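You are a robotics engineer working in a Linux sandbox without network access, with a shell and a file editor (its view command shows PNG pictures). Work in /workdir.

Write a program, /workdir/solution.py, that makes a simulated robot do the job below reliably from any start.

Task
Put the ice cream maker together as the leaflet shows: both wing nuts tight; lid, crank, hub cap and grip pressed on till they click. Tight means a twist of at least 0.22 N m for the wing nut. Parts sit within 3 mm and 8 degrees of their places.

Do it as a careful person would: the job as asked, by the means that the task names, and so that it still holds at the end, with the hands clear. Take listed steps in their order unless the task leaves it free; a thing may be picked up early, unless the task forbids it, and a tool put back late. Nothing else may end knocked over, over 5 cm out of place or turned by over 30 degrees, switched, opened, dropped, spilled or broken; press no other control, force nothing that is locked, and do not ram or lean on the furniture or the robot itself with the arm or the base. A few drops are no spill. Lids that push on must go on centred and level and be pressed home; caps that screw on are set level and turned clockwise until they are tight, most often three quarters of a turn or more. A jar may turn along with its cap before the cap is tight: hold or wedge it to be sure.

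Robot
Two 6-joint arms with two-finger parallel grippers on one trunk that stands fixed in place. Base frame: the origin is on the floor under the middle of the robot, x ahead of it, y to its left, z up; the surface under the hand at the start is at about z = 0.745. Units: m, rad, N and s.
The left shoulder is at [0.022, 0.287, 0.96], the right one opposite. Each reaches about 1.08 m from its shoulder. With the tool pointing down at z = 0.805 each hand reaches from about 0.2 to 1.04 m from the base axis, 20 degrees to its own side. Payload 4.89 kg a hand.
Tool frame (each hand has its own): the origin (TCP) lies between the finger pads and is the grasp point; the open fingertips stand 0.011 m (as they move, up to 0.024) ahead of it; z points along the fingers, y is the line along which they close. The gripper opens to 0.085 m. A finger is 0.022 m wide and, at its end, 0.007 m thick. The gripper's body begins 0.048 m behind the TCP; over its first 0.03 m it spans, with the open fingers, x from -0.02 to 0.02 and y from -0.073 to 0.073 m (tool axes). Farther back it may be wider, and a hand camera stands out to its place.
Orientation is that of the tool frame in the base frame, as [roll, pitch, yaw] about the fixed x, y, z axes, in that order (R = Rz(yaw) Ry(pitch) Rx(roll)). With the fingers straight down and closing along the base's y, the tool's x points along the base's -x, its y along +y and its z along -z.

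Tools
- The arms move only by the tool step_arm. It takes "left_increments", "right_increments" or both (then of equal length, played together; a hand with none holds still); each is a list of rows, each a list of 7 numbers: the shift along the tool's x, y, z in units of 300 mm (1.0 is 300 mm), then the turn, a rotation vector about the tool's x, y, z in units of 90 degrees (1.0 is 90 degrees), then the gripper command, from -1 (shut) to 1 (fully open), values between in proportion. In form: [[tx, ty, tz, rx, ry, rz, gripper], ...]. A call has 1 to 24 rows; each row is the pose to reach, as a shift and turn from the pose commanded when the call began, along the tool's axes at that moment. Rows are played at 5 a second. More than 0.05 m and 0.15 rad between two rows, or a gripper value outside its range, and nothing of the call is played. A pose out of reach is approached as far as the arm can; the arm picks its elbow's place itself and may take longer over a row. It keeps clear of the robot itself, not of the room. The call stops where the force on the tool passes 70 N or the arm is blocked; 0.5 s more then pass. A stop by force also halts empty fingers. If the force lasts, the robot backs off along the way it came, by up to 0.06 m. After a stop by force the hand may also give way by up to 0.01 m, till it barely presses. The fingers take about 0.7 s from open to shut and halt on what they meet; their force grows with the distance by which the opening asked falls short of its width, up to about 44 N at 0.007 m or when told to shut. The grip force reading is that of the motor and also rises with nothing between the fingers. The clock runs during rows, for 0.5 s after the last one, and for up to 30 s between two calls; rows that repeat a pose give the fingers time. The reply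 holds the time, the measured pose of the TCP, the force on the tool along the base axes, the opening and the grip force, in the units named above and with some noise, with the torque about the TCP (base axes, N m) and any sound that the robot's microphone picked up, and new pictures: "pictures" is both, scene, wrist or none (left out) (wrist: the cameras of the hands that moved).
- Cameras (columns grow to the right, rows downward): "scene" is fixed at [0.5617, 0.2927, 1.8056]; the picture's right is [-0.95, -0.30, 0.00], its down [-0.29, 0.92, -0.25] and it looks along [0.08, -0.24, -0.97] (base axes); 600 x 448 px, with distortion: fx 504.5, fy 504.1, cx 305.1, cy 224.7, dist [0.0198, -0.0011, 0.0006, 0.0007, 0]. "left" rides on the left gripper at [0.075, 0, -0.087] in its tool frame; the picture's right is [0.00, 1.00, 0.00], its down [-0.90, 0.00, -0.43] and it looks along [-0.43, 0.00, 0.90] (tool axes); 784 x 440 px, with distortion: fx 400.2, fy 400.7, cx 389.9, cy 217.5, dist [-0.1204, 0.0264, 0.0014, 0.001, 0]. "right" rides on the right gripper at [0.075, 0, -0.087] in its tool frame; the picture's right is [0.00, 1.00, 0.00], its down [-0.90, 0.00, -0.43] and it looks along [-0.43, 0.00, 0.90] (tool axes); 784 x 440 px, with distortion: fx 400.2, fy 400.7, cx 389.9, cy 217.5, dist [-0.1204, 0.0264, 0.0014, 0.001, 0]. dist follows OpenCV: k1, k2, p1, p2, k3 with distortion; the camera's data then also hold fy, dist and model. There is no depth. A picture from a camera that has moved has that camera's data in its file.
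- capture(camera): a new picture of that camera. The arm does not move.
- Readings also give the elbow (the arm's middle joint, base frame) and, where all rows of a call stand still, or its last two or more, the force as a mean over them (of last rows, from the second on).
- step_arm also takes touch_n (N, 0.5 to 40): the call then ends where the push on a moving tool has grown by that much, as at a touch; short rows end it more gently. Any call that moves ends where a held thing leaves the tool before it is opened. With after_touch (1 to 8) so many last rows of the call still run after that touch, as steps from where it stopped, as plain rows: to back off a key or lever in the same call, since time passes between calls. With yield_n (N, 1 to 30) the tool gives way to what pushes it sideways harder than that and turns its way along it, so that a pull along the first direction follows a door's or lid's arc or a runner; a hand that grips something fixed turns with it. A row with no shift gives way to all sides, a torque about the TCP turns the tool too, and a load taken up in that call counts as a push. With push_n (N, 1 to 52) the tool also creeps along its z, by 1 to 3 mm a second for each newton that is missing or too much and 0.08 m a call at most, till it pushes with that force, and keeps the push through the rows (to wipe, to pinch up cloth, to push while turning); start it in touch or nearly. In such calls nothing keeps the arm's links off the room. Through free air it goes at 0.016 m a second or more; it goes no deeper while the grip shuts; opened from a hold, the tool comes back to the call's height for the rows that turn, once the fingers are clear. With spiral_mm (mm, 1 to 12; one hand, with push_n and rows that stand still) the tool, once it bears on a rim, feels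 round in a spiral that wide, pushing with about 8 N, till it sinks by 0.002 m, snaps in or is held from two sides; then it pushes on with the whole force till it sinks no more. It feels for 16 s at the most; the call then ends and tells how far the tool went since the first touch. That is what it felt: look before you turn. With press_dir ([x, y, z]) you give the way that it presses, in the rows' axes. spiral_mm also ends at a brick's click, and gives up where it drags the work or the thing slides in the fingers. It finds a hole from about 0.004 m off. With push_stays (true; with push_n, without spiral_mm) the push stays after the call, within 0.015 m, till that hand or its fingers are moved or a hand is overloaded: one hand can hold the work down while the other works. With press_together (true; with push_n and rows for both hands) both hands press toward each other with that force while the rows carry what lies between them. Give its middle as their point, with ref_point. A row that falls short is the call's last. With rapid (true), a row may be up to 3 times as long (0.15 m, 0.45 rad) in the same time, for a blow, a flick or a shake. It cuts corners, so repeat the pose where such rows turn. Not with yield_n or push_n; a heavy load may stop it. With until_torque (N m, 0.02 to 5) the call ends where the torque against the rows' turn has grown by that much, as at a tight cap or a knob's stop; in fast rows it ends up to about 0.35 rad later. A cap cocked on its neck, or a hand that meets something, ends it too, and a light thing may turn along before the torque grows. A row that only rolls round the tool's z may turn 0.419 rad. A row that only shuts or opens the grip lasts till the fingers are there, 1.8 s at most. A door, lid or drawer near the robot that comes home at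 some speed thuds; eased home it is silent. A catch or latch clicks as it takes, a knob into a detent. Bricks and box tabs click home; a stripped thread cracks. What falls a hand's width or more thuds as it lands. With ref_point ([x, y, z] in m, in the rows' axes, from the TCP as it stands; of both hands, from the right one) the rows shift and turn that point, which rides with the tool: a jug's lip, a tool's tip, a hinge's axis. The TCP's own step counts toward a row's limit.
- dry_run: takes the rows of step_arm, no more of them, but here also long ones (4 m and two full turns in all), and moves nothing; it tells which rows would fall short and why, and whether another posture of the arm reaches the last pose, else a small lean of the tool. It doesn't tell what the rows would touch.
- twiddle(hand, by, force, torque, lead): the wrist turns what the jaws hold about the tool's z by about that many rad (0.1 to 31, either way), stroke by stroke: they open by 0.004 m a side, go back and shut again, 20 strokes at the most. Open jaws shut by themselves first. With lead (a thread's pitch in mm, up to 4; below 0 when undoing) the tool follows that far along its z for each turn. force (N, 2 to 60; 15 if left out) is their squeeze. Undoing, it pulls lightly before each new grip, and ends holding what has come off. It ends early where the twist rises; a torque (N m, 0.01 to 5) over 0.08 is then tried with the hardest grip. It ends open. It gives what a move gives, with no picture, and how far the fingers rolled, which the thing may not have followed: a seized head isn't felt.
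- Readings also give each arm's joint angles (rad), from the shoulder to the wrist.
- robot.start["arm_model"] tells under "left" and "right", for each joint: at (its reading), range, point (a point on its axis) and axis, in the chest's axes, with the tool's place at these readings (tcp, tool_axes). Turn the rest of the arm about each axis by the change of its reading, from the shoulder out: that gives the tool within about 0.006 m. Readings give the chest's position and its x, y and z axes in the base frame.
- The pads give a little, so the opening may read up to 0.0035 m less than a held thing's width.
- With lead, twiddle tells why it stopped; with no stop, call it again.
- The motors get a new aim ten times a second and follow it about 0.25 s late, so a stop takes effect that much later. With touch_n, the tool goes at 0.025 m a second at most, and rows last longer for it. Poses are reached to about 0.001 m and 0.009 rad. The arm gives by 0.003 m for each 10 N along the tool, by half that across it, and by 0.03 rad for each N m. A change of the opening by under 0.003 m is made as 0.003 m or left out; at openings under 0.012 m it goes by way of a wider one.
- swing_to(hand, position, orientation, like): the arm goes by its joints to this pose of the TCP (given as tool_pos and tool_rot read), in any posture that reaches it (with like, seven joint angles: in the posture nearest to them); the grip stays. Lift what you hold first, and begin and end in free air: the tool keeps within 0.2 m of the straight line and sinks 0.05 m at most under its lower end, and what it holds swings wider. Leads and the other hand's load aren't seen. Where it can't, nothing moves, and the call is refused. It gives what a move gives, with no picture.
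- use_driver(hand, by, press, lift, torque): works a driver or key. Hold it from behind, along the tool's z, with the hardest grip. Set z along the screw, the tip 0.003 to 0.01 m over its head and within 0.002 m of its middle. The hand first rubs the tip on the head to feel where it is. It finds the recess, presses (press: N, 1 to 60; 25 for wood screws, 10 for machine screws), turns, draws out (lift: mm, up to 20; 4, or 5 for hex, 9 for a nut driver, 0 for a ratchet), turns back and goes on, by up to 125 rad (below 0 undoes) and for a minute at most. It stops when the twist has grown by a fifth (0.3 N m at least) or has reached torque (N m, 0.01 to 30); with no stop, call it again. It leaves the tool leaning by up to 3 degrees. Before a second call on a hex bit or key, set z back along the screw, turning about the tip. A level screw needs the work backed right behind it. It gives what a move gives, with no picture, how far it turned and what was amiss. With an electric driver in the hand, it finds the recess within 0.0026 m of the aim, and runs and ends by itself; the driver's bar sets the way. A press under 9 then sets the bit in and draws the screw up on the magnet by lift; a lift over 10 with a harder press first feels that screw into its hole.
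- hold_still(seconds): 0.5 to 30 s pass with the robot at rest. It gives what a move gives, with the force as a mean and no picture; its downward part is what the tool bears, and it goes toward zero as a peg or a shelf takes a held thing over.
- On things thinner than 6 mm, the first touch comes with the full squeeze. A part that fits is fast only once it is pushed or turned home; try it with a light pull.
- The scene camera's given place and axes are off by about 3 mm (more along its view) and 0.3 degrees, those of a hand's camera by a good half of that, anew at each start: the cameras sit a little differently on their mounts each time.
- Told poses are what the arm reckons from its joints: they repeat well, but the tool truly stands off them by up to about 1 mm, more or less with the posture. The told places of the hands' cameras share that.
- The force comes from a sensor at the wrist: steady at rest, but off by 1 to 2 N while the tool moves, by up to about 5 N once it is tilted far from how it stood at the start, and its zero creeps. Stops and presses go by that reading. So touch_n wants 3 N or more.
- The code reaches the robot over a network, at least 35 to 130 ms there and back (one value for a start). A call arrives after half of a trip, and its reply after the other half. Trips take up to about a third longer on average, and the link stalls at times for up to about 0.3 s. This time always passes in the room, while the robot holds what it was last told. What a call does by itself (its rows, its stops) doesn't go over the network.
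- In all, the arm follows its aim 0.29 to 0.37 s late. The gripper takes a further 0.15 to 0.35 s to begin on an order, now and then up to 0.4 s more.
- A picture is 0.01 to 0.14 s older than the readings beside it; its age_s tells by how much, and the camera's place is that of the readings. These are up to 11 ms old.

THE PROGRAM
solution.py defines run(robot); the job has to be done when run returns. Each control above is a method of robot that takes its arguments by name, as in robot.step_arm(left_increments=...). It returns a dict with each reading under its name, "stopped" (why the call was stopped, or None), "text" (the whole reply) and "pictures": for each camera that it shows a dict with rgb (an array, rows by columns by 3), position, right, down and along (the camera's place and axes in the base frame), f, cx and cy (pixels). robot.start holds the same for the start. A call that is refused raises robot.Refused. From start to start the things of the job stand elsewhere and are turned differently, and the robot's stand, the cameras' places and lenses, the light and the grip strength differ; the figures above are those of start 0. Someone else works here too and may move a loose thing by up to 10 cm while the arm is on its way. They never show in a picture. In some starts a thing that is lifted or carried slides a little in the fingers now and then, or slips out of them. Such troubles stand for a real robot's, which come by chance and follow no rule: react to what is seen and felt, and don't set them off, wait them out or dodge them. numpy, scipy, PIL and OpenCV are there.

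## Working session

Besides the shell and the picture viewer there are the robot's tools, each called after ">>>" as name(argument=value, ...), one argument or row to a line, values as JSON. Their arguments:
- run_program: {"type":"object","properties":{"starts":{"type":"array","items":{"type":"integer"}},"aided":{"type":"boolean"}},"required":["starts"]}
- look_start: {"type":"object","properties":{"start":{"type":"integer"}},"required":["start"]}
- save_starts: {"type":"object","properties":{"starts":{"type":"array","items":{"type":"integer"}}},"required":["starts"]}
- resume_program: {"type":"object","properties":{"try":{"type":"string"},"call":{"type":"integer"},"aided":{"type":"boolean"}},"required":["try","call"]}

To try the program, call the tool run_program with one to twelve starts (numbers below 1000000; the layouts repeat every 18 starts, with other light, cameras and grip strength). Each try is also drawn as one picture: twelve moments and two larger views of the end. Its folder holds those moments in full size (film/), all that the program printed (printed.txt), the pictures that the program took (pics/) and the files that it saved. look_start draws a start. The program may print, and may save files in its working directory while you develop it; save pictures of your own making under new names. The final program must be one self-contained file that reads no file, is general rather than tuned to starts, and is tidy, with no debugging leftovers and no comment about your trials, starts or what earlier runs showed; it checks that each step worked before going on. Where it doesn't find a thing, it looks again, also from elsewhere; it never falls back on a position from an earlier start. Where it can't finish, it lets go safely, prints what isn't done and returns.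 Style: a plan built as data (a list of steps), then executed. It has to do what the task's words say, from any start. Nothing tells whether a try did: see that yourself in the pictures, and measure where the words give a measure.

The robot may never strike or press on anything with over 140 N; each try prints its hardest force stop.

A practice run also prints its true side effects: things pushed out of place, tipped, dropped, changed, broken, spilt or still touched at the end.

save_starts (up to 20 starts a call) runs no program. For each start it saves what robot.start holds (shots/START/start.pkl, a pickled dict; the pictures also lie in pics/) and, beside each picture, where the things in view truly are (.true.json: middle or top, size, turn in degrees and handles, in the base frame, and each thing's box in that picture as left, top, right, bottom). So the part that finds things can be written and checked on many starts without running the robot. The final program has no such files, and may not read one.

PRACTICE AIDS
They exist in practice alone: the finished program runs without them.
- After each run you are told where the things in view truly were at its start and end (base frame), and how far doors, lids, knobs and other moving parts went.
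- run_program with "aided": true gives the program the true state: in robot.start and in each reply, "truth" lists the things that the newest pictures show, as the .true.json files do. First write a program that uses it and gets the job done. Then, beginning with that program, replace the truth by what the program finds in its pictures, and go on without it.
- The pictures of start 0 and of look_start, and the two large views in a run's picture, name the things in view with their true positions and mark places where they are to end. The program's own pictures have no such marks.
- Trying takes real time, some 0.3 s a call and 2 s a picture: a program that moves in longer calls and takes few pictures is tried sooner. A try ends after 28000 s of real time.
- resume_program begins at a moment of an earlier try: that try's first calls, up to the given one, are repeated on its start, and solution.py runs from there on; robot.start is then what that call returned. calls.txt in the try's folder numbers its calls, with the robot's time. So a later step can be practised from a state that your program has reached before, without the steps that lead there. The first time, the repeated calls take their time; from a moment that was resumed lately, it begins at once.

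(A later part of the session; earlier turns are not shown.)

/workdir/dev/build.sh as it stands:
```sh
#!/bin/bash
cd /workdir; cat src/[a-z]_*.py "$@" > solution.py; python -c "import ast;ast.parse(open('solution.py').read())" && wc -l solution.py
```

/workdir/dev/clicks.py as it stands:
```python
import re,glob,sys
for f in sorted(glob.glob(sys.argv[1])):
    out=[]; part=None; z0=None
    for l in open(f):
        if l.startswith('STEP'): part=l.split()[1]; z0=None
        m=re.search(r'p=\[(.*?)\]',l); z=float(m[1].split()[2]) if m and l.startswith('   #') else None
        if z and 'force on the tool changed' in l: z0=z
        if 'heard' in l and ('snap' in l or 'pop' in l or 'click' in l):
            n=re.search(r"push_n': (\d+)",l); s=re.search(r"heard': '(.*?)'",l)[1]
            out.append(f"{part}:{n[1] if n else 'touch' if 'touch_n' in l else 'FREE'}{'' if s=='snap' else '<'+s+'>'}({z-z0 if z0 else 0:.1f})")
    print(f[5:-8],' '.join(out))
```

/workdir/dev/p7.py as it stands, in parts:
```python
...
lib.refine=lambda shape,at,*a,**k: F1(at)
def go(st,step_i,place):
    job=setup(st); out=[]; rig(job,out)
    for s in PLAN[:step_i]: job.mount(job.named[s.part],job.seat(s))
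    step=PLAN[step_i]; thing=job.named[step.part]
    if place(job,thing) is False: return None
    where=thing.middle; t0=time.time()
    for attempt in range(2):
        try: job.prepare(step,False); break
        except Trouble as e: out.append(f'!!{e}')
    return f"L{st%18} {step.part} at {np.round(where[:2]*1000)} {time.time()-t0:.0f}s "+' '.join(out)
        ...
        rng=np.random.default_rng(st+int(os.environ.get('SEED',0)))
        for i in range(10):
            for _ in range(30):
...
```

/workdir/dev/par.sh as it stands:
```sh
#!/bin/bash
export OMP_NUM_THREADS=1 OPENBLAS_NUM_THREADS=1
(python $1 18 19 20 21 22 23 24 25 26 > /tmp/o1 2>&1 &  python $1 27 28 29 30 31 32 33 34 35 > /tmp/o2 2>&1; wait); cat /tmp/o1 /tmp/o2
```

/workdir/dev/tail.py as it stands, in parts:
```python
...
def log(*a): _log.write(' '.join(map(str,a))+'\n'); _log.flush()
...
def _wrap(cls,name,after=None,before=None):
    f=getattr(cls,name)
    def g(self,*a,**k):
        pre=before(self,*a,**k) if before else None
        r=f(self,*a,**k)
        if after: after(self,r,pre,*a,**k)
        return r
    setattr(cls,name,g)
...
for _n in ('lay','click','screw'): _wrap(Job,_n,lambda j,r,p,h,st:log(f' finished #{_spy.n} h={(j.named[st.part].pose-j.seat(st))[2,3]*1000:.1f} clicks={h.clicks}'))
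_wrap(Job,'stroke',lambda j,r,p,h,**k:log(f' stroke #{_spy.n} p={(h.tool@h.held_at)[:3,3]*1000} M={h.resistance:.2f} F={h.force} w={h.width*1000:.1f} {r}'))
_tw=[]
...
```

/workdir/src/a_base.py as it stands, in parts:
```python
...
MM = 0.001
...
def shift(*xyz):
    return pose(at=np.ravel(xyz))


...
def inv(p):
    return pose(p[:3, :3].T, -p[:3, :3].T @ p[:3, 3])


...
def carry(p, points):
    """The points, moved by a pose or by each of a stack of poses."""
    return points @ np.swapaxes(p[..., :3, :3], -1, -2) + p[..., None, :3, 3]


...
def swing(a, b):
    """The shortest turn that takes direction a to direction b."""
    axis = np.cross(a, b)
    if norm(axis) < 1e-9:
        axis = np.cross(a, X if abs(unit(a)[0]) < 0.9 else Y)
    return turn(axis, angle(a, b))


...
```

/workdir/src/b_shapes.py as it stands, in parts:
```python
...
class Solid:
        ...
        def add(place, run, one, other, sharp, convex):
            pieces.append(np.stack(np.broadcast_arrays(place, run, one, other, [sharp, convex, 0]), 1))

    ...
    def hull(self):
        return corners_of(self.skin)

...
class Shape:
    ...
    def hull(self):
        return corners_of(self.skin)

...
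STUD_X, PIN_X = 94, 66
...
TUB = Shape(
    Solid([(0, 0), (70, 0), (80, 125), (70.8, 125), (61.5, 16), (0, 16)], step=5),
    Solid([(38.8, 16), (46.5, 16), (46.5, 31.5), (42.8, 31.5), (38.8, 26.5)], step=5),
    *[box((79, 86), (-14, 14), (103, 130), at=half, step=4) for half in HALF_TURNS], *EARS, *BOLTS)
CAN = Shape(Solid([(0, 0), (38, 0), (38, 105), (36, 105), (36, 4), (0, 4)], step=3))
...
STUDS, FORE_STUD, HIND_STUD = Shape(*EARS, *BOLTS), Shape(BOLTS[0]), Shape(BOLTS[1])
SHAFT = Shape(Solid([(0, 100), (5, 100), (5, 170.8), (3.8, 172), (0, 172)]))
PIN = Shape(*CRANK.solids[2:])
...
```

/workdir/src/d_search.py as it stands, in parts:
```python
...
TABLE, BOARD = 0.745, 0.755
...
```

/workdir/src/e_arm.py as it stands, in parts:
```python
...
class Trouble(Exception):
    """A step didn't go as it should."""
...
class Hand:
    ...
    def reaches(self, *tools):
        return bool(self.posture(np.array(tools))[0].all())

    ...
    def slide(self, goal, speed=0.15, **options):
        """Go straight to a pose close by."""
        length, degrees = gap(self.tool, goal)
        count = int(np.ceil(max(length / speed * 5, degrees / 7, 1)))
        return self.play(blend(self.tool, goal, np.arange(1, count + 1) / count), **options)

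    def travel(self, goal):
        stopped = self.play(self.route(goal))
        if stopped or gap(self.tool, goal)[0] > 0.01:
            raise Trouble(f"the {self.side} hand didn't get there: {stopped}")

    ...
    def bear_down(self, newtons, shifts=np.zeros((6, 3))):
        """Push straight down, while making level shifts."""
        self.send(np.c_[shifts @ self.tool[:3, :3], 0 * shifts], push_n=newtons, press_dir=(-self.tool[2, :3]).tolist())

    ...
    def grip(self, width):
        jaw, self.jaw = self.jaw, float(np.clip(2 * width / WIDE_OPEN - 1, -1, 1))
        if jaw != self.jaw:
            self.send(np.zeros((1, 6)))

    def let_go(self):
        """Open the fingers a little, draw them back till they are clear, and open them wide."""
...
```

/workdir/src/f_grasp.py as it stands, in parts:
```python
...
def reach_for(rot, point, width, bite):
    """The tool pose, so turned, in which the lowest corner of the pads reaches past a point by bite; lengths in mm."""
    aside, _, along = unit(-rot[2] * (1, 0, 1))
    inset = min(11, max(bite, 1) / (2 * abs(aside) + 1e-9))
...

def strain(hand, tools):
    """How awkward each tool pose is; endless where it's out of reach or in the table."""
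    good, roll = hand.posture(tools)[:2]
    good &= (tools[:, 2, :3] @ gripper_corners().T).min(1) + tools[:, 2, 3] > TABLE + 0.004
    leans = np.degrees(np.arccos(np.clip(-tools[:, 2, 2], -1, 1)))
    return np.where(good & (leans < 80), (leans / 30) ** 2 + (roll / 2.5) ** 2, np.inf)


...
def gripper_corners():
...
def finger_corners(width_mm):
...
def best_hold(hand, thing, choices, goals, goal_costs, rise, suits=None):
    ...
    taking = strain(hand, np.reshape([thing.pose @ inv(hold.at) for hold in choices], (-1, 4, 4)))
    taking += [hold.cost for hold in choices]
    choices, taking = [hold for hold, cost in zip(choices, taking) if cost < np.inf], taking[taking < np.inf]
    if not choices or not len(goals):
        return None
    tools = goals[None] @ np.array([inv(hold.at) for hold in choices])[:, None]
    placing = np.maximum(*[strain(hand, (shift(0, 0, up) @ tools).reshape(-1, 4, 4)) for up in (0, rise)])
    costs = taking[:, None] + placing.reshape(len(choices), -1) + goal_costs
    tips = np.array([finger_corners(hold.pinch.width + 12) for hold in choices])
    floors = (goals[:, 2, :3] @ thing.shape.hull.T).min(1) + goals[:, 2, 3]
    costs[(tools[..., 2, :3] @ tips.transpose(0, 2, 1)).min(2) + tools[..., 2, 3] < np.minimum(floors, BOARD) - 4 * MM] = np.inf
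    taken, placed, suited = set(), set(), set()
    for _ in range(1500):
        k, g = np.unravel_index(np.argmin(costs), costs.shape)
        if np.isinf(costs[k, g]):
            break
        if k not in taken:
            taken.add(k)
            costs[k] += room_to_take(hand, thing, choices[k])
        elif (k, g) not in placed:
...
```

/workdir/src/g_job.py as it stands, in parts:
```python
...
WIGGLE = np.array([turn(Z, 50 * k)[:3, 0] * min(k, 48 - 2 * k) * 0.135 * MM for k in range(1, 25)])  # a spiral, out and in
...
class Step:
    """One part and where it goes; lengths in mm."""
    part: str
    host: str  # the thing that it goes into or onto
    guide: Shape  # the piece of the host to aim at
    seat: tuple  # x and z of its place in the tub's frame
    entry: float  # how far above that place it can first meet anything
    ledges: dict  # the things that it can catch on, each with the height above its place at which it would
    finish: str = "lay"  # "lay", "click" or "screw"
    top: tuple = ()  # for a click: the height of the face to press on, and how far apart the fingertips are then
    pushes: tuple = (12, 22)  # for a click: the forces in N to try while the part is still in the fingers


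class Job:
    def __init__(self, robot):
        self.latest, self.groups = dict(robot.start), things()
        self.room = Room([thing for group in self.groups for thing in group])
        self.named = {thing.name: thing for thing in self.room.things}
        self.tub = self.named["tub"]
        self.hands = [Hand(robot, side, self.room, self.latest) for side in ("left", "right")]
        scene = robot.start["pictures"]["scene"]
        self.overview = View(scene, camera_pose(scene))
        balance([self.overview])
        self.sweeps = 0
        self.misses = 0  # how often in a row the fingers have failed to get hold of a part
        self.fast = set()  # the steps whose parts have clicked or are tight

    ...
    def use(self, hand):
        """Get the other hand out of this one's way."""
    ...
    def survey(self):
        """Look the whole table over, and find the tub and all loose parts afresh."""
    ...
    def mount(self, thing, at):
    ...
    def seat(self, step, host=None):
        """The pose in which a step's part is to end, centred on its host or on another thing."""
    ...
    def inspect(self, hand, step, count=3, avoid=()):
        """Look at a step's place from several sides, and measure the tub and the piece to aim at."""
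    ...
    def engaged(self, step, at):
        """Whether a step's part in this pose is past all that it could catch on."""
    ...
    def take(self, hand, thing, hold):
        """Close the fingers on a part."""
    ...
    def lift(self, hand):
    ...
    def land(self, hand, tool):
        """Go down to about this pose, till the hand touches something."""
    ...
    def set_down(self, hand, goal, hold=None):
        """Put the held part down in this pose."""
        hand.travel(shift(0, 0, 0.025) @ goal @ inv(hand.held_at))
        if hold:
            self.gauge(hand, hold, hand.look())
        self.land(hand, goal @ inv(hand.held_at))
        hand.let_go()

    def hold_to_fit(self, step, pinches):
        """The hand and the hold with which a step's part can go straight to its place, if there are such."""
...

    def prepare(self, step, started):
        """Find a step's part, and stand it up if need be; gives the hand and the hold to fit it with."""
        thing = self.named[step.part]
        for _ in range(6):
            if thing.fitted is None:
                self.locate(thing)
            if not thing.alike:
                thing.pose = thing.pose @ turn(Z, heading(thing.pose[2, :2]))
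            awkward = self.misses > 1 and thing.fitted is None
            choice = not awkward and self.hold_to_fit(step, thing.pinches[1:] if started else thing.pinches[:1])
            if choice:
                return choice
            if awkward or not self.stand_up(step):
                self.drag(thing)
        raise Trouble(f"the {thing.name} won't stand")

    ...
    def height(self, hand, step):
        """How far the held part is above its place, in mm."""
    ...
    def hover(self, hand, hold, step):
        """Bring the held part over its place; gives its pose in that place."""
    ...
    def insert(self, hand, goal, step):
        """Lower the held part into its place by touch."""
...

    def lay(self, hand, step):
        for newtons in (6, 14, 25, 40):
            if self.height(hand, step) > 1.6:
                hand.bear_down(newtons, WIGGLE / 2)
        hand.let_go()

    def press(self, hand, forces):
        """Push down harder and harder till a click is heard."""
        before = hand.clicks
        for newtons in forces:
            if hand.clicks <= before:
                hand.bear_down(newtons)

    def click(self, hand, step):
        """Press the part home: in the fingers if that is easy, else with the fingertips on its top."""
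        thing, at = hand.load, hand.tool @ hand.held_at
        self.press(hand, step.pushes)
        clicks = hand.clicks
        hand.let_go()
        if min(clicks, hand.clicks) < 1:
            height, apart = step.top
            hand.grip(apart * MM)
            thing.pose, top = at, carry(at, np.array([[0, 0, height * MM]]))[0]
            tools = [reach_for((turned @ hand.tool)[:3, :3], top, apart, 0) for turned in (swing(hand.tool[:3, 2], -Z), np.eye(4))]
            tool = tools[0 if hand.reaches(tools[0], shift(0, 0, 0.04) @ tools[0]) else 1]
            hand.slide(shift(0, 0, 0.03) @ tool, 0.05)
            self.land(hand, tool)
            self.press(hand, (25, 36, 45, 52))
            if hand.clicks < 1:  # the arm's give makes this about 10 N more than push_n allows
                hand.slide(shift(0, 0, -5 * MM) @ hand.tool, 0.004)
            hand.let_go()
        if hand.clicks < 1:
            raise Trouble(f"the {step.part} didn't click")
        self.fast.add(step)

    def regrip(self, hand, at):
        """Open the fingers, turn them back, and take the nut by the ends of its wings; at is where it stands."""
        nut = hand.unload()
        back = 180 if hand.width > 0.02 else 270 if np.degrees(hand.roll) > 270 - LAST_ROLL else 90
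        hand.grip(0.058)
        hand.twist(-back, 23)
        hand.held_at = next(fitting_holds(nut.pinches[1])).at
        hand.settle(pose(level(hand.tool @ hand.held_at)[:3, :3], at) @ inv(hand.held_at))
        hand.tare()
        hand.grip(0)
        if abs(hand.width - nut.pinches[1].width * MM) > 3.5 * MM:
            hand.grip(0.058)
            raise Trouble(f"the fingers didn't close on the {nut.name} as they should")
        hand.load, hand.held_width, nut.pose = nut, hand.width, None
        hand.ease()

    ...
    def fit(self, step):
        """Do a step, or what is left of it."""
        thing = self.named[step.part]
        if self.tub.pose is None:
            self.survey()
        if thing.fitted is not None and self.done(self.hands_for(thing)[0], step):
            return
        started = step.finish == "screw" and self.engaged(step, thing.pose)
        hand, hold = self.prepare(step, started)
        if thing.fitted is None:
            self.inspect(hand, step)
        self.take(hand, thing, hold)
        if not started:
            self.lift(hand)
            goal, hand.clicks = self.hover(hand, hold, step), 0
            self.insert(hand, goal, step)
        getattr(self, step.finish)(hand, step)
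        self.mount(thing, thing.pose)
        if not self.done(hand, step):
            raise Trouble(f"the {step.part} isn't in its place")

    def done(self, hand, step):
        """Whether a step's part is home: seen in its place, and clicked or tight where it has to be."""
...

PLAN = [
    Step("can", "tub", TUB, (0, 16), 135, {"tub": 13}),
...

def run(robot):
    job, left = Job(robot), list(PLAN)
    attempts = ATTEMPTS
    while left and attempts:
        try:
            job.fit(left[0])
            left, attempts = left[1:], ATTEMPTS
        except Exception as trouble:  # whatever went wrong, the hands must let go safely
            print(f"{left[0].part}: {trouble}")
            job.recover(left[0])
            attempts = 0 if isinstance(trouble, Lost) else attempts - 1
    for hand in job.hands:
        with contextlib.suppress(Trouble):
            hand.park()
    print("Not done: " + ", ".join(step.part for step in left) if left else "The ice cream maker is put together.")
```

View /workdir/v/a.png

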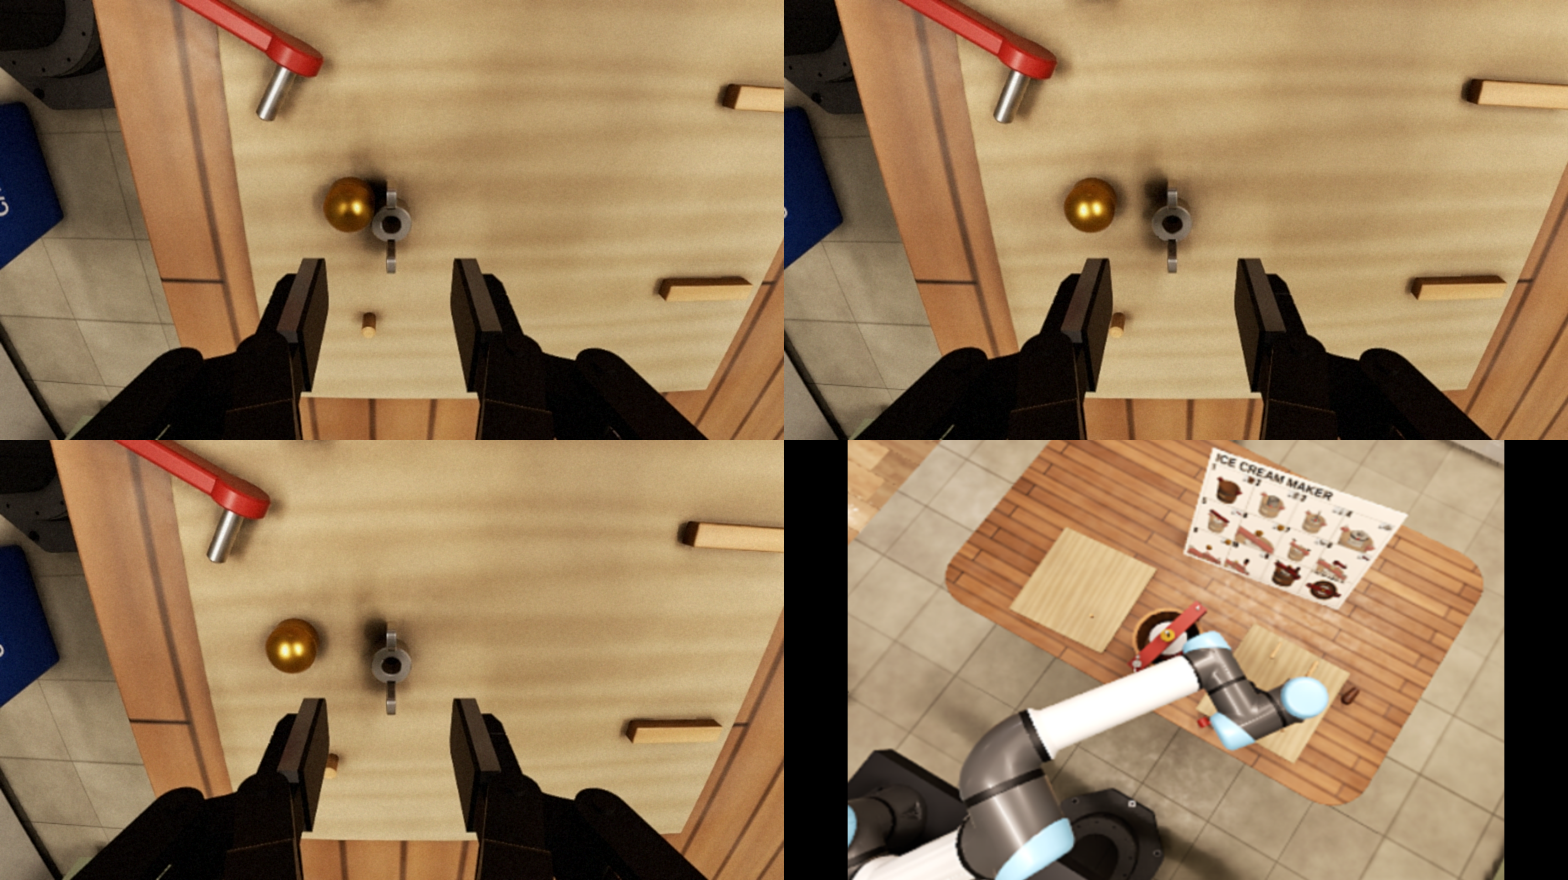

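```bash
cd /workdir; awk '/^STEP bridge/,/^STEP bushing/' runs/029_start157/log.txt | grep -vE "^ tub|^ sight" | cut -c1-190 | head -48
```

```text
STEP bridge t=275.0 #141
 polish #148 bridge share=0.66 [71.5 55.8 71.7] seen=[100.  100.   86.8] c=[ 884.6 -301.   750.9] yaw=-89 tilt=0.0 ERR=[-1.4  1.  -0.1] true yaw=-90.0 tilt=0
 take #154 right bridge (0, 0, 12) open=58 cost=4.8 lean 0->0 tilt 0->0 [711.3 -12.5 885.2]
   #155 t=300.7 r n=1 p=[ 730.6  -41.2 1055.9] F=[-0.5, 0.4, -0.4] Mz=0.01 w=58.3   
   #159 t=311.0 r n=10 p=[ 884.5 -301.2  782.1] F=[-0.3, -0.3, 0.1] Mz=0.03 w=58.0 {'touch_n': 5}  
   #160 t=312.5 r n=4 p=[ 884.7 -301.5  774.7] F=[0.6, -0.8, 3.2] Mz=0.03 w=58.3 {'touch_n': 5}  
   #161 t=314.5 r n=1 p=[ 885.2 -300.7  781.3] F=[-4.2, -1.1, 14.5] Mz=0.0 w=0.0   
   #162 t=317.1 r n=1 p=[ 885.1 -300.7  781.4] F=[-0.5, -0.2, -0.5] Mz=-0.01 w=58.0   
PRINT #162 bridge: the fingers didn't close on the bridge as they should
   #165 t=321.4 r n=1 p=[ 884.9 -300.6  816.5] F=[-0.3, 0.5, -0.3] Mz=0.01 w=85.2   
STEP bridge t=323.5 #166
 polish #172 bridge share=0.62 [55.4 70.2 60.5] seen=[100.  100.   93.2] c=[ 887.6 -300.5  750.9] yaw=-87 tilt=0.0 ERR=[-1.4  0.5 -0.1] true yaw=-87.0 tilt=0
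 take #178 right bridge (0, 0, 12) open=58 cost=4.7 lean 0->0 tilt 0->0 [710.9 -11.5 884.3]
   #179 t=343.2 r n=1 p=[ 729.2  -40.8 1054.5] F=[-0.5, -0.1, -0.2] Mz=0.02 w=58.0   
   #183 t=353.3 r n=10 p=[ 887.7 -301.2  781.3] F=[-0.4, 0.2, 0.2] Mz=0.02 w=58.0 {'touch_n': 5}  
   #184 t=355.0 r n=4 p=[ 888.  -300.4  774.5] F=[-0.4, 0.1, 0.8] Mz=0.0 w=58.0 {'touch_n': 5}  
   #185 t=356.8 r n=1 p=[ 888.8 -300.4  781.4] F=[0.0, -0.3, 12.7] Mz=0.0 w=0.0   
   #186 t=358.7 r n=1 p=[ 888.9 -300.5  780.6] F=[0.1, 0.0, -0.8] Mz=-0.01 w=58.0   
PRINT #186 bridge: the fingers didn't close on the bridge as they should
   #189 t=363.0 r n=1 p=[ 889.  -300.5  816.1] F=[-0.3, 0.3, -0.6] Mz=-0.01 w=85.2   
STEP bridge t=365.2 #190
 polish #196 bridge share=0.62 [57.6 66.8 61.1] seen=[100. 100. 100.] c=[ 897.7 -300.   751. ] yaw=-88 tilt=0.0 ERR=[-1.3  1.  -0. ] true yaw=-88.0 tilt=0
 drag #196 bridge [ 897.7 -300.   751. ]
   #197 t=388.1 r n=1 p=[ 787.1 -256.3  891.1] F=[-0.6, 0.6, -0.1] Mz=-0.04 w=0.0   
   #199 t=392.4 r n=5 p=[ 891.9 -308.   788. ] F=[-0.2, -0.2, 0.2] Mz=0.0 w=0.0 {'touch_n': 4}  
   #200 t=394.6 r n=9 p=[ 891.8 -308.   781.4] F=[0.2, -0.4, 0.8] Mz=0.03 w=0.0 {'touch_n': 3} the force on the tool changed by as muc 
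   #201 t=400.1 r n=24 p=[ 906.8 -333.3  781.3] F=[-0.6, 1.6, 4.5] Mz=-0.01 w=0.0 {'push_n': 5}  
   #203 t=403.7 r n=1 p=[ 906.4 -333.9  813.5] F=[-0.4, 0.4, 0.2] Mz=-0.01 w=85.2   
 dragged #203 bridge [ 912.7 -326.   751. ]
 polish #209 bridge share=0.65 [74.4 59.8 61.1] seen=[100.  100.   86.3] c=[ 912.6 -325.3  751. ] yaw=-88 tilt=0.0 ERR=[-1.4  0.7  0. ] true yaw=-88.0 tilt=0
 take #215 right bridge (0, 0, 12) open=58 cost=0.4 lean 0->0 tilt 0->0 [711.  -11.4 884.3]
   #216 t=421.5 r n=1 p=[ 729.8  -40.2 1054.3] F=[0.0, 0.3, 0.2] Mz=0.0 w=58.3   
   #220 t=431.8 r n=10 p=[ 913.1 -325.7  778.1] F=[-1.1, -0.1, 0.3] Mz=-0.01 w=58.3 {'touch_n': 5}  
   #221 t=433.4 r n=4 p=[ 912.6 -324.7  771. ] F=[-0.7, -0.2, 0.4] Mz=0.01 w=58.3 {'touch_n': 5}  
   #222 t=434.9 r n=1 p=[ 912.6 -324.7  771.1] F=[-1.3, -0.5, 0.7] Mz=0.01 w=34.0   
 took #222 share=0.77 [77.] seen=[79.4] w=34.0
 gauge #226 share=0.68 [67.9] seen=[52.2] shift [-0.1 -0.1  0.5] turn [ 0.  0. -0.]  c=[711.5 -11.5 955.9] yaw=-5 tilt=0.4 ERR=[-0.5  0.5 -0.1] true yaw=-5.0 tilt=0
   #229 t=449.8 r n=8 p=[710.8 -11.6 936.9] F=[-1.0, -0.6, -1.8] Mz=0.01 w=34.0 {'touch_n': 4}  
   #232 t=454.3 r n=7 p=[711.1 -11.5 928. ] F=[-0.6, -0.1, -1.7] Mz=0.01 w=34.0 {'touch_n': 4}  
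 ledge #232 23 calls=4 off=[ 0.6 -0.1] h=17.6
   #233 t=455.9 r n=4 p=[710.7 -12.1 916.3] F=[-0.8, -0.3, -1.3] Mz=0.0 w=34.0 {'touch_n': 4}  
   #234 t=457.8 r n=15 p=[710.8 -11.9 911.1] F=[-0.8, -0.3, -2.0] Mz=0.01 w=34.0 {'touch_n': 4} the force on the tool changed by as muc 
 inserted #234 h=0.7
   #235 t=459.2 r n=1 p=[710.8 -11.9 911.3] F=[-1.0, -0.2, 0.1] Mz=0.02 w=45.6   
   #237 t=462.3 r n=1 p=[710.6 -11.8 946.5] F=[-0.9, 0.2, -1.0] Mz=-0.02 w=85.2   
 finished #237 h=0.7 clicks=0
 examine #241 share=0.61 [66.9 55. ] seen=[93.5 92.2] off [-0.3 -0.6  0.5] c=[710.3 -12.4 890.9] yaw=-5 tilt=0.4 ERR=[-1.7 -0.4 -0.1] true yaw=-5.0 tilt=0
STEP bushing t=466.2 #241
```

```bash
cd /workdir; cp -r src /tmp/src_029; cat > /tmp/ed.py <<'E'
def sub(f,a,b):
    s=open('src/'+f).read(); assert s.count(a)==1,(f,a,s.count(a)); open('src/'+f,'w').write(s.replace(a,b))
G='g_job.py'; F='f_grasp.py'
s=open('src/'+G).read()
a=s.index('    def lay(self, hand, step):'); b=s.index('    def regrip(self')
s=s[:a]+'''    def press(self, hand, forces):
        """Push down harder and harder till a click is heard."""
        before = hand.clicks
        for newtons in forces:
            if hand.clicks <= before:
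                hand.bear_down(newtons)

    def press_top(self, hand, step, at):
        """Set the empty fingertips on top of a part that sits in this pose, and push it home."""
        thing, (height, apart) = self.named[step.part], step.top
        hand.grip(apart * MM)
        thing.pose, top = at, carry(at, np.array([[0, 0, height * MM]]))[0]
        upright, leaning = [reach_for((turned @ hand.tool)[:3, :3], top, apart, 0)
                            for turned in (swing(hand.tool[:3, 2], -Z), np.eye(4))]
        tool = upright if hand.reaches(upright, shift(0, 0, 0.04) @ upright) else leaning
        hand.slide(shift(0, 0, 0.03) @ tool, 0.05)
        self.land(hand, tool)
        self.press(hand, (25, 36, 45, 52))
        if step.finish == "click" and hand.clicks < 1:  # the arm's give makes this about 10 N more than push_n allows
            hand.slide(shift(0, 0, -5 * MM) @ hand.tool, 0.004)
        thing.pose = shift(0, 0, (hand.tool - tool)[2, 3]) @ at
        hand.let_go()

    def lay(self, hand, step):
        """Leave the part in its place; if it sticks short of that, push it in."""
        at, sticks = hand.tool @ hand.held_at, self.height(hand, step) > 1.6
        for newtons in step.pushes:
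            if self.height(hand, step) > 1.6:
                hand.bear_down(newtons, WIGGLE / 2)
        hand.let_go()
        if sticks and step.top:
            self.press_top(hand, step, at)

    def click(self, hand, step):
        """Press the part home: in the fingers if that is easy, else with the fingertips on its top."""
        at = hand.tool @ hand.held_at
        self.press(hand, step.pushes)
        clicks = hand.clicks
        hand.let_go()
        if min(clicks, hand.clicks) < 1:
            self.press_top(hand, step, at)

'''+s[b:]
open('src/'+G,'w').write(s)
sub(G,'''        started = step.finish == "screw" and self.engaged(step, thing.pose)
        hand, hold = self.prepare(step, started)
        if thing.fitted is None:
            self.inspect(hand, step)
        self.take(hand, thing, hold)
        if not started:
            self.lift(hand)
            goal, hand.clicks = self.hover(hand, hold, step), 0
            self.insert(hand, goal, step)
        getattr(self, step.finish)(hand, step)
        self.mount(thing, thing.pose)
        if not self.done(hand, step):
''','''        started = self.engaged(step, thing.pose)
        threaded = started and step.finish == "screw"
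        hand, hold = self.prepare(step, threaded)
        if thing.fitted is None:
            self.inspect(hand, step)
        if started and step.top and thing.fitted is not None and self.presses < 2:
            self.presses, hand.clicks = self.presses + 1, 0
            self.use(hand).travel(shift(0, 0, 0.05) @ thing.pose @ inv(hold.at))
            self.press_top(hand, step, thing.pose)
        else:
            self.take(hand, thing, hold)
            if not threaded:
                self.lift(hand)
                goal, self.presses, hand.clicks = self.hover(hand, hold, step), 0, 0
                self.insert(hand, goal, step)
            getattr(self, step.finish)(hand, step)
        if step.finish == "click" and hand.clicks < 1:
            raise Trouble(f"the {step.part} didn't click")
        if step.finish != "lay":
            self.fast.add(step)
        self.mount(thing, thing.pose)
        if not self.done(hand, step):
''')
sub(G,'''                self.fast.add(step)
                hand.let_go()
                return
''','''                hand.let_go()
                return
''')
sub(G,'''        self.fast = set()''','''        self.presses = 0  # how often a part was pressed again since it was last put in
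        self.fast = set()''')
sub(G,'''    def prepare(self, step, started):
        """Find a step's part, and stand it up if need be; gives the hand and the hold to fit it with."""
        thing = self.named[step.part]
''','''    def prepare(self, step, threaded):
        """Find a step's part, and stand it up if need be; gives the hand and the hold to fit it with."""
        thing = self.named[step.part]
        if self.misses == 1 and thing.fitted is None:  # something may have been moved into the fingers' way
            lying = thing.pose
            self.survey()
            thing.pose = lying if thing.pose is None else thing.pose
''')
sub(G,'thing.pinches[1:] if started else','thing.pinches[1:] if threaded else')
sub(G,'''    top: tuple = ()  # for a click: the height of the face to press on, and how far apart the fingertips are then
    pushes: tuple = (12, 22)  # for a click: the forces in N to try while the part is still in the fingers
''','''    top: tuple = ()  # for a push fit: the height of the face to press on, and how far apart the fingertips are then
    pushes: tuple = (6, 14, 25, 40)  # the forces in N to try while the part is still in the fingers
''')
a=open('src/'+G).read(); i=a.index('PLAN = ['); j=a.index('def run(robot)')
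open('src/'+G,'w').write(a[:i]+'''BRIDGE_STEP = Step("bridge", "tub", STUDS, (0, 140), 52, {"tub": 23})
PLAN = [
    Step("can", "tub", TUB, (0, 16), 135, {"tub": 13}),
    Step("dasher", "can", CAN, (0, 20), 101, {"can": 101}),
    Step("lid", "dasher", SHAFT, (0, 113), 79, {"dasher": 71, "can": 8}, "click", (24, 16), (12, 22)),
    BRIDGE_STEP,
    Step("bushing", "dasher", SHAFT, (0, 140), 52, {"dasher": 52, "bridge": 12}, "lay", (21, 15), (6, 14)),
    BRIDGE_STEP,  # to see that it's still on its studs before the nuts go on
    Step("first wing nut", "tub", FORE_STUD, (STUD_X, 152), 11, {"tub": 11}, "screw"),
    Step("second wing nut", "tub", HIND_STUD, (-STUD_X, 152), 11, {"tub": 11}, "screw"),
    Step("crank", "dasher", SHAFT, (0, 161), 31, {"dasher": 31}, "click", (21.6, 15), (12, 22)),
    Step("hub cap", "dasher", SHAFT, (0, 182.6), 10, {"dasher": 9.4}, "click", (18, 0), (8,)),
    Step("grip", "crank", PIN, (PIN_X, 182.6), 24.5, {"crank": 24.4}, "click", (50, 0), (12, 22)),
]


'''+a[j:])
sub(G,'''", ".join(step.part for step in left) if left''','''", ".join(step.part for step in dict.fromkeys(left)) if left''')
sub(F,'''    """How awkward each tool pose is; endless where it's out of reach or in the table."""
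''','''    """How awkward each tool pose is; endless where it's out of reach or in the table."""
    if len(tools) > 20000:
        return np.concatenate([strain(hand, part) for part in np.array_split(tools, len(tools) // 10000)])
''')
sub(F,'''    tips = np.array([finger_corners(hold.pinch.width + 12) for hold in choices])
    floors = (goals[:, 2, :3] @ thing.shape.hull.T).min(1) + goals[:, 2, 3]
    costs[(tools[..., 2, :3] @ tips.transpose(0, 2, 1)).min(2) + tools[..., 2, 3] < np.minimum(floors, BOARD) - 4 * MM] = np.inf
''','''    tips = np.array([lowest(at, finger_corners(hold.pinch.width + 12)) for at, hold in zip(tools, choices)])
    costs[tips < np.minimum(lowest(goals, thing.shape.hull), BOARD) - 4 * MM] = np.inf
''')
sub(F,'''    good &= (tools[:, 2, :3] @ gripper_corners().T).min(1) + tools[:, 2, 3] > TABLE + 0.004
''','''    good &= lowest(tools, gripper_corners()) > TABLE + 0.004
''')
sub(F,'''def strain(hand, tools):
''','''def lowest(poses, points):
    """For each pose, the height of the lowest of these points."""
    return (poses[:, 2, :3] @ points.T).min(1) + poses[:, 2, 3]


def strain(hand, tools):
''')
E
python /tmp/ed.py; grep -n "lowest" src/*.py | grep -v f_grasp; cat dev/fake.py; dev/build.sh
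```

```text
src/e_arm.py:153:        """The corners of the lowest way up, over and down to a pose that keeps clear of things; None if there is none."""
"""a stand-in robot that only follows the rows, to try the planning offline"""
from lib import *
class Fake:
    class Refused(Exception): pass
    def __init__(s,st):
        s.start=pickle.load(open(f'/workdir/shots/{st}/start.pkl','rb'))
        s.start['truth']=[t for f in glob.glob(f'/workdir/shots/{st}/pics/*.true.json') for t in json.load(open(f))['things']]
        s.r={k:v for k,v in s.start.items() if k not in('pictures','truth')}; s.calls=0; s.least=0; s.strokes=0; s.r['stopped']=None; s.r['heard']='snap'
    def T(s,h): return pose(Rotation.from_euler('xyz',s.r[h+'_tool_rot']).as_matrix(),s.r[h+'_tool_pos'])
    def step_arm(s,**k):
        for h in('left','right'):
            rows=k.get(h+'_increments')
            if rows:
                assert len(rows)<=24; T=s.T(h); prev=np.eye(4)
                for r in rows:
                    D=pose(Rotation.from_rotvec(np.array(r[3:6])*np.pi/2).as_matrix(),np.array(r[:3])*0.3)
                    d,a=gap(prev,D); assert d<0.05 and a<(24 if not np.any(r[:5]) else 8.59),(d,a); prev=D
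                T=T@D; s.r[h+'_tool_pos']=T[:3,3]; s.r[h+'_tool_rot']=Rotation.from_matrix(T[:3,:3]).as_euler('xyz')
                s.r[h+'_gripper_width']=max(s.least,(rows[-1][6]+1)*0.0425)
                s.r['time_s']=round(s.r['time_s']+0.2*len(rows)+0.6,1); s.calls+=1
        return dict(s.r)
    def capture(s,camera):
        p=dict(s.start['pictures'][camera])
        if camera!='scene':
            e=s.T(camera)@CAMERA; p.update(position=e[:3,3],right=e[:3,0],down=e[:3,1],along=e[:3,2])
        return {'pictures':{camera:p}}
2189 solution.py
```

```bash
cd /workdir; sed -i 's/def go(st,step_i,place):/def go(st,step_i,place):\n    if step_i==5: return "skip"/; s/for i in range(10)/for i in range(11)/' dev/p7.py; time dev/par.sh dev/p1.py > /tmp/p1.txt; grep -E '!!|Error|Trace' /tmp/p1.txt; cut -c1-100 /tmp/p1.txt | head -4
python - <<'E'
s=open('dev/tail.py').read()
s=s.replace("_wrap(Job,'stroke'","_wrap(Job,'press_top',lambda j,r,p,h,st,at:log(f' pressed #{_spy.n} h={(j.named[st.part].pose-j.seat(st))[2,3]*1000:.1f} clicks={h.clicks}'))\n_wrap(Job,'stroke'",1)
open('dev/tail.py','w').write(s)
open('dev/inject1.py','w').write('''

_skipped=set(); _pt=Job.press_top
def _pt1(j,h,st,at):
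    if st not in _skipped:
        _skipped.add(st); j.named[st.part].pose=at; log('INJECT skip press',st.part); return
    return _pt(j,h,st,at)
Job.press_top=_pt1
_dn=Job.done
def _dn1(j,h,st):
    r=_dn(j,h,st)
    if st is BRIDGE_STEP and j.named['bushing'].fitted is not None and 'b' not in _skipped:
        _skipped.add('b'); log('INJECT bridge not done, was',r); return False
    return r
Job.done=_dn1
''')
E
dev/build.sh dev/tail.py dev/inject1.py
```

```text
0 8s t=588 . . . . . . . rcra(92>12 L50>43 o24 c7) . . . .
1 7s t=567 . . . . . . . . . . .
2 12s t=635 . . . . . . . . rcra(90>12 L50>41 o24 c7) . rcap(89>25 L40>24 o24 c21) . . .
3 10s t=586 . . . . . . . rcra(90>12 L50>42 o24 c6) . . rgri(87>0 L42>47 o24 c8) .
2293 solution.py
real	1m44.970s
user	3m24.225s
sys	0m1.716s
```

>>> run_program(
  starts=[152,125,134,155],
  aided=true,
)

```text
start 152: the program ran to its end; ended at 1450 s after 786 calls; force stops 0; side effects: none; picture: runs/030_start152/film.png
truly, at the start (base frame, m): ice cream maker tub middle [0.733, 0.045, 0.826], turned -88.0 degrees; cream can middle [0.75, 0.45, 0.807], turned -81.0 degrees; dasher middle [0.838, 0.276, 0.841], turned 90.0 degrees; freezer bridge middle [0.86, -0.18, 0.764], turned -53.0 degrees; shaft bushing middle [0.63, 0.279, 0.765], turned 3.0 degrees; cream can lid middle [0.594, 0.399, 0.767], turned -22.0 degrees; wing nut middle [0.636, -0.256, 0.765], turned 123.0 degrees; wing nut middle [0.699, -0.239, 0.765], turned 154.0 degrees; freezer crank middle [0.58, -0.156, 0.763], turned -25.0 degrees; hub cap middle [0.548, -0.326, 0.754], turned -93.0 degrees; crank grip middle [0.718, -0.425, 0.758], turned 53.0 degrees; second ice cream maker parts board middle [0.72, -0.24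, 0.759], turned -90.0 degrees; first ice cream maker parts board middle [0.731, 0.374, 0.756], turned -77.0 degrees
truly, at the end (base frame, m): ice cream maker tub middle [0.734, 0.046, 0.826], turned -90.0 degrees; cream can middle [0.733, 0.046, 0.813], turned -105.0 degrees; freezer bridge middle [0.733, 0.045, 0.891], turned 90.0 degrees; shaft bushing middle [0.734, 0.045, 0.895], turned -6.0 degrees; cream can lid middle [0.733, 0.046, 0.87], turned -37.0 degrees; wing nut middle [0.734, -0.048, 0.907], turned -179.0 degrees; wing nut middle [0.733, 0.14, 0.907], turned -165.0 degrees; freezer crank middle [0.735, 0.014, 0.929], turned -88.0 degrees; hub cap middle [0.734, 0.045, 0.937], turned -172.0 degrees; crank grip middle [0.736, -0.021, 0.953], turned 35.0 degrees; first ice cream maker parts board middle [0.731, 0.374, 0.756], turned -77.0 degrees

start 125: the program ran to its end; ended at 1346 s after 699 calls; force stops 0; side effects: none; picture: runs/030_start125/film.png
truly, at the start (base frame, m): ice cream maker tub middle [0.767, 0.016, 0.826], turned -88.0 degrees; cream can middle [0.907, 0.334, 0.807], turned 98.0 degrees; dasher middle [0.778, 0.197, 0.841], turned -30.0 degrees; freezer bridge middle [0.851, -0.291, 0.769], turned -90.0 degrees; shaft bushing middle [0.67, 0.204, 0.765], turned 176.0 degrees; cream can lid middle [0.668, 0.359, 0.767], turned 50.0 degrees; wing nut middle [0.784, -0.143, 0.757], turned 121.0 degrees; wing nut middle [0.62, -0.216, 0.765], turned 53.0 degrees; freezer crank middle [0.671, -0.239, 0.777], turned -90.0 degrees; hub cap middle [0.934, -0.34, 0.754], turned 129.0 degrees; crank grip middle [0.755, -0.376, 0.768], turned 93.0 degrees; second ice cream maker parts board middle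 [0.751, -0.291, 0.759], turned -90.0 degrees; first ice cream maker parts board middle [0.778, 0.298, 0.756], turned -95.0 degrees
truly, at the end (base frame, m): ice cream maker tub middle [0.767, 0.017, 0.826], turned -88.0 degrees; cream can middle [0.768, 0.017, 0.813], turned 61.0 degrees; freezer bridge middle [0.768, 0.017, 0.891], turned 92.0 degrees; shaft bushing middle [0.769, 0.016, 0.895], turned 164.0 degrees; cream can lid middle [0.768, 0.017, 0.87], turned 30.0 degrees; wing nut middle [0.764, 0.111, 0.907], turned -163.0 degrees; wing nut middle [0.77, -0.077, 0.907], turned 3.0 degrees; freezer crank middle [0.769, -0.015, 0.929], turned -88.0 degrees; hub cap middle [0.768, 0.017, 0.937], turned 149.0 degrees; crank grip middle [0.771, -0.049, 0.953], turned 44.0 degrees

start 134: the program ran to its end; ended at 1617 s after 831 calls; force stops 0; side effects: none; picture: runs/030_start134/film.png
truly, at the start (base frame, m): ice cream maker tub middle [0.733, 0.045, 0.826], turned -88.0 degrees; cream can middle [0.75, 0.45, 0.807], turned -81.0 degrees; dasher middle [0.838, 0.276, 0.841], turned 90.0 degrees; freezer bridge middle [0.86, -0.18, 0.764], turned -53.0 degrees; shaft bushing middle [0.63, 0.279, 0.765], turned 3.0 degrees; cream can lid middle [0.594, 0.399, 0.767], turned -22.0 degrees; wing nut middle [0.636, -0.256, 0.765], turned 123.0 degrees; wing nut middle [0.699, -0.239, 0.765], turned 154.0 degrees; freezer crank middle [0.58, -0.156, 0.763], turned -25.0 degrees; hub cap middle [0.548, -0.326, 0.754], turned -93.0 degrees; crank grip middle [0.718, -0.425, 0.758], turned 53.0 degrees; second ice cream maker parts board middle [0.72, -0.24, 0.759], turned -90.0 degrees
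truly, at the end (base frame, m): ice cream maker tub middle [0.732, 0.046, 0.826], turned -89.0 degrees; cream can middle [0.732, 0.046, 0.813], turned -104.0 degrees; freezer bridge middle [0.731, 0.046, 0.891], turned 91.0 degrees; shaft bushing middle [0.731, 0.046, 0.895], turned -21.0 degrees; cream can lid middle [0.732, 0.046, 0.87], turned -51.0 degrees; wing nut middle [0.733, -0.048, 0.907], turned -179.0 degrees; wing nut middle [0.73, 0.14, 0.907], turned -163.0 degrees; freezer crank middle [0.731, 0.014, 0.929], turned -90.0 degrees; hub cap middle [0.731, 0.046, 0.937], turned 158.0 degrees; crank grip middle [0.731, -0.02, 0.953], turned 36.0 degrees; first ice cream maker parts board middle [0.731, 0.374, 0.756], turned -77.0 degrees

start 155: the program ran to its end; ended at 1436 s after 719 calls; force stops 0; side effects: none; picture: runs/030_start155/film.png
truly, at the start (base frame, m): ice cream maker tub middle [0.768, 0.031, 0.826], turned -98.0 degrees; cream can middle [0.898, 0.399, 0.807], turned -53.0 degrees; dasher middle [0.907, 0.266, 0.841], turned -144.0 degrees; freezer bridge middle [0.928, -0.219, 0.757], turned -84.0 degrees; shaft bushing middle [0.656, 0.223, 0.755], turned -113.0 degrees; cream can lid middle [0.715, 0.439, 0.767], turned -126.0 degrees; wing nut middle [0.784, -0.259, 0.765], turned -131.0 degrees; wing nut middle [0.754, -0.211, 0.765], turned -178.0 degrees; freezer crank middle [0.625, -0.116, 0.763], turned -97.0 degrees; hub cap middle [0.626, -0.387, 0.754], turned -147.0 degrees; crank grip middle [0.695, -0.353, 0.768], turned -5.0 degrees; second ice cream maker parts board middle [0.77, -0.24, 0.759], turned -90.0 degrees
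truly, at the end (base frame, m): ice cream maker tub middle [0.768, 0.031, 0.826], turned -99.0 degrees; cream can middle [0.769, 0.031, 0.813], turned -84.0 degrees; freezer bridge middle [0.768, 0.031, 0.891], turned -100.0 degrees; shaft bushing middle [0.769, 0.031, 0.895], turned -133.0 degrees; cream can lid middle [0.769, 0.031, 0.87], turned 177.0 degrees; wing nut middle [0.783, 0.124, 0.907], turned -28.0 degrees; wing nut middle [0.752, -0.062, 0.907], turned -172.0 degrees; freezer crank middle [0.765, -0.001, 0.929], turned -97.0 degrees; hub cap middle [0.769, 0.031, 0.937], turned -160.0 degrees; crank grip middle [0.761, -0.034, 0.953], turned -136.0 degrees
truly, parts that move: brown carton right bottom flap turns from 90 (shut) to 0 (open) degrees: -0 at the start, -0 to -0 on the way, -0 at the end; brown carton back bottom flap turns from 90 (shut) to 0 (open) degrees: 0 at the start, 0 to 0 on the way, 0 at the end
```

```bash
cd /workdir; for s in 152 125 134 155; do echo "== $s"; grep -E "PRINT|END|Error|INJECT|pressed|catch" runs/030_start$s/log.txt | cut -c1-120; done; python dev/clicks.py 'runs/030_start*/log.txt'; awk '/INJECT skip press bushing/,/^STEP bridge/' runs/030_start152/log.txt | grep -E "^   #" | cut -c1-140
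```

```text
== 152
 catch #210 h=8.8 aim=[0.9 0.3] foot=[1.2 0.1] F=[-0.1  0.8  2.9]
INJECT skip press bushing
PRINT #234 bushing: the bushing isn't in its place
 pressed #258 h=-0.1 clicks=0
INJECT bridge not done, was True
INJECT skip press crank
PRINT #583 crank: the crank didn't click
 pressed #601 h=0.4 clicks=1
INJECT skip press hub cap
PRINT #701 hub cap: the hub cap didn't click
 pressed #719 h=0.4 clicks=1
PRINT #786 The ice cream maker is put together.
END t 1450.0 real 2290 cpu 110 MB 499
== 125
INJECT skip press bushing
PRINT #220 bushing: the bushing isn't in its place
 pressed #244 h=0.1 clicks=0
INJECT bridge not done, was True
INJECT skip press crank
PRINT #567 crank: the crank didn't click
 pressed #583 h=0.8 clicks=1
INJECT skip press hub cap
PRINT #619 hub cap: the hub cap didn't click
 pressed #636 h=0.6 clicks=1
PRINT #699 The ice cream maker is put together.
END t 1346.4 real 2145 cpu 101 MB 510
== 134
INJECT skip press lid
PRINT #135 lid: the lid didn't click
 pressed #151 h=0.1 clicks=1
PRINT #213 bushing: the fingers didn't close on the bushing as they should
PRINT #263 bushing: the bushing slipped out of the fingers
INJECT bridge not done, was True
INJECT skip press crank
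PRINT #648 crank: the crank didn't click
 pressed #666 h=0.4 clicks=1
INJECT skip press hub cap
PRINT #748 hub cap: the hub cap didn't click
 pressed #765 h=0.4 clicks=1
PRINT #831 The ice cream maker is put together.
END t 1617.2 real 2383 cpu 170 MB 504
== 155
INJECT skip press lid
PRINT #151 bridge: the bridge has moved
INJECT bridge not done, was True
INJECT skip press crank
PRINT #585 crank: the crank didn't click
 pressed #601 h=0.6 clicks=1
INJECT skip press hub cap
PRINT #637 hub cap: the hub cap didn't click
 pressed #654 h=0.3 clicks=1
PRINT #719 The ice cream maker is put together.
END t 1436.2 real 2143 cpu 133 MB 499
030_start125 lid:22(-2.2) crank:36(-1.3) hub:25(-1.3) grip:12(-1.4)
030_start134 lid:36(-1.0) crank:36(-1.4) hub:25(-1.5) grip:12(-1.1)
030_start152 lid:22(-3.5) crank:36(-1.7) hub:36(-1.2) grip:22(-1.6)
030_start155 lid:FREE(-2.3) crank:36(-1.7) hub:25(-1.4) grip:22(-1.4)
   #248 t=444.8 l n=1 p=[735.3  45.7 977.1] F=[0.1, 0.0, 0.0] Mz=0.02 w=14.4   
   #250 t=447.9 l n=6 p=[734.7  44.8 942.5] F=[0.1, -0.1, 0.0] Mz=0.02 w=14.4 {'touch_n': 4}  
   #251 t=449.8 l n=9 p=[734.4  44.3 936. ] F=[-0.6, 0.3, 0.8] Mz=0.02 w=14.4 {'touch_n': 3} the force on the tool changed by as much 
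   #252 t=451.7 l n=6 p=[734.1  44.8 933.9] F=[-4.7, 2.7, 24.3] Mz=0.01 w=14.8 {'push_n': 25}  
   #253 t=453.5 l n=6 p=[734.2  44.7 929.3] F=[-6.0, 3.5, 35.5] Mz=0.02 w=14.8 {'push_n': 36}  
   #254 t=455.4 l n=6 p=[734.1  44.6 929.3] F=[-7.5, 4.4, 45.2] Mz=0.01 w=15.1 {'push_n': 45}  
   #255 t=457.2 l n=6 p=[734.1  44.4 929.3] F=[-8.6, 4.8, 52.4] Mz=0.0 w=15.1 {'push_n': 52}  
   #258 t=462.2 l n=1 p=[733.6  44.8 979.1] F=[0.0, 0.3, -0.6] Mz=0.0 w=85.1   
```

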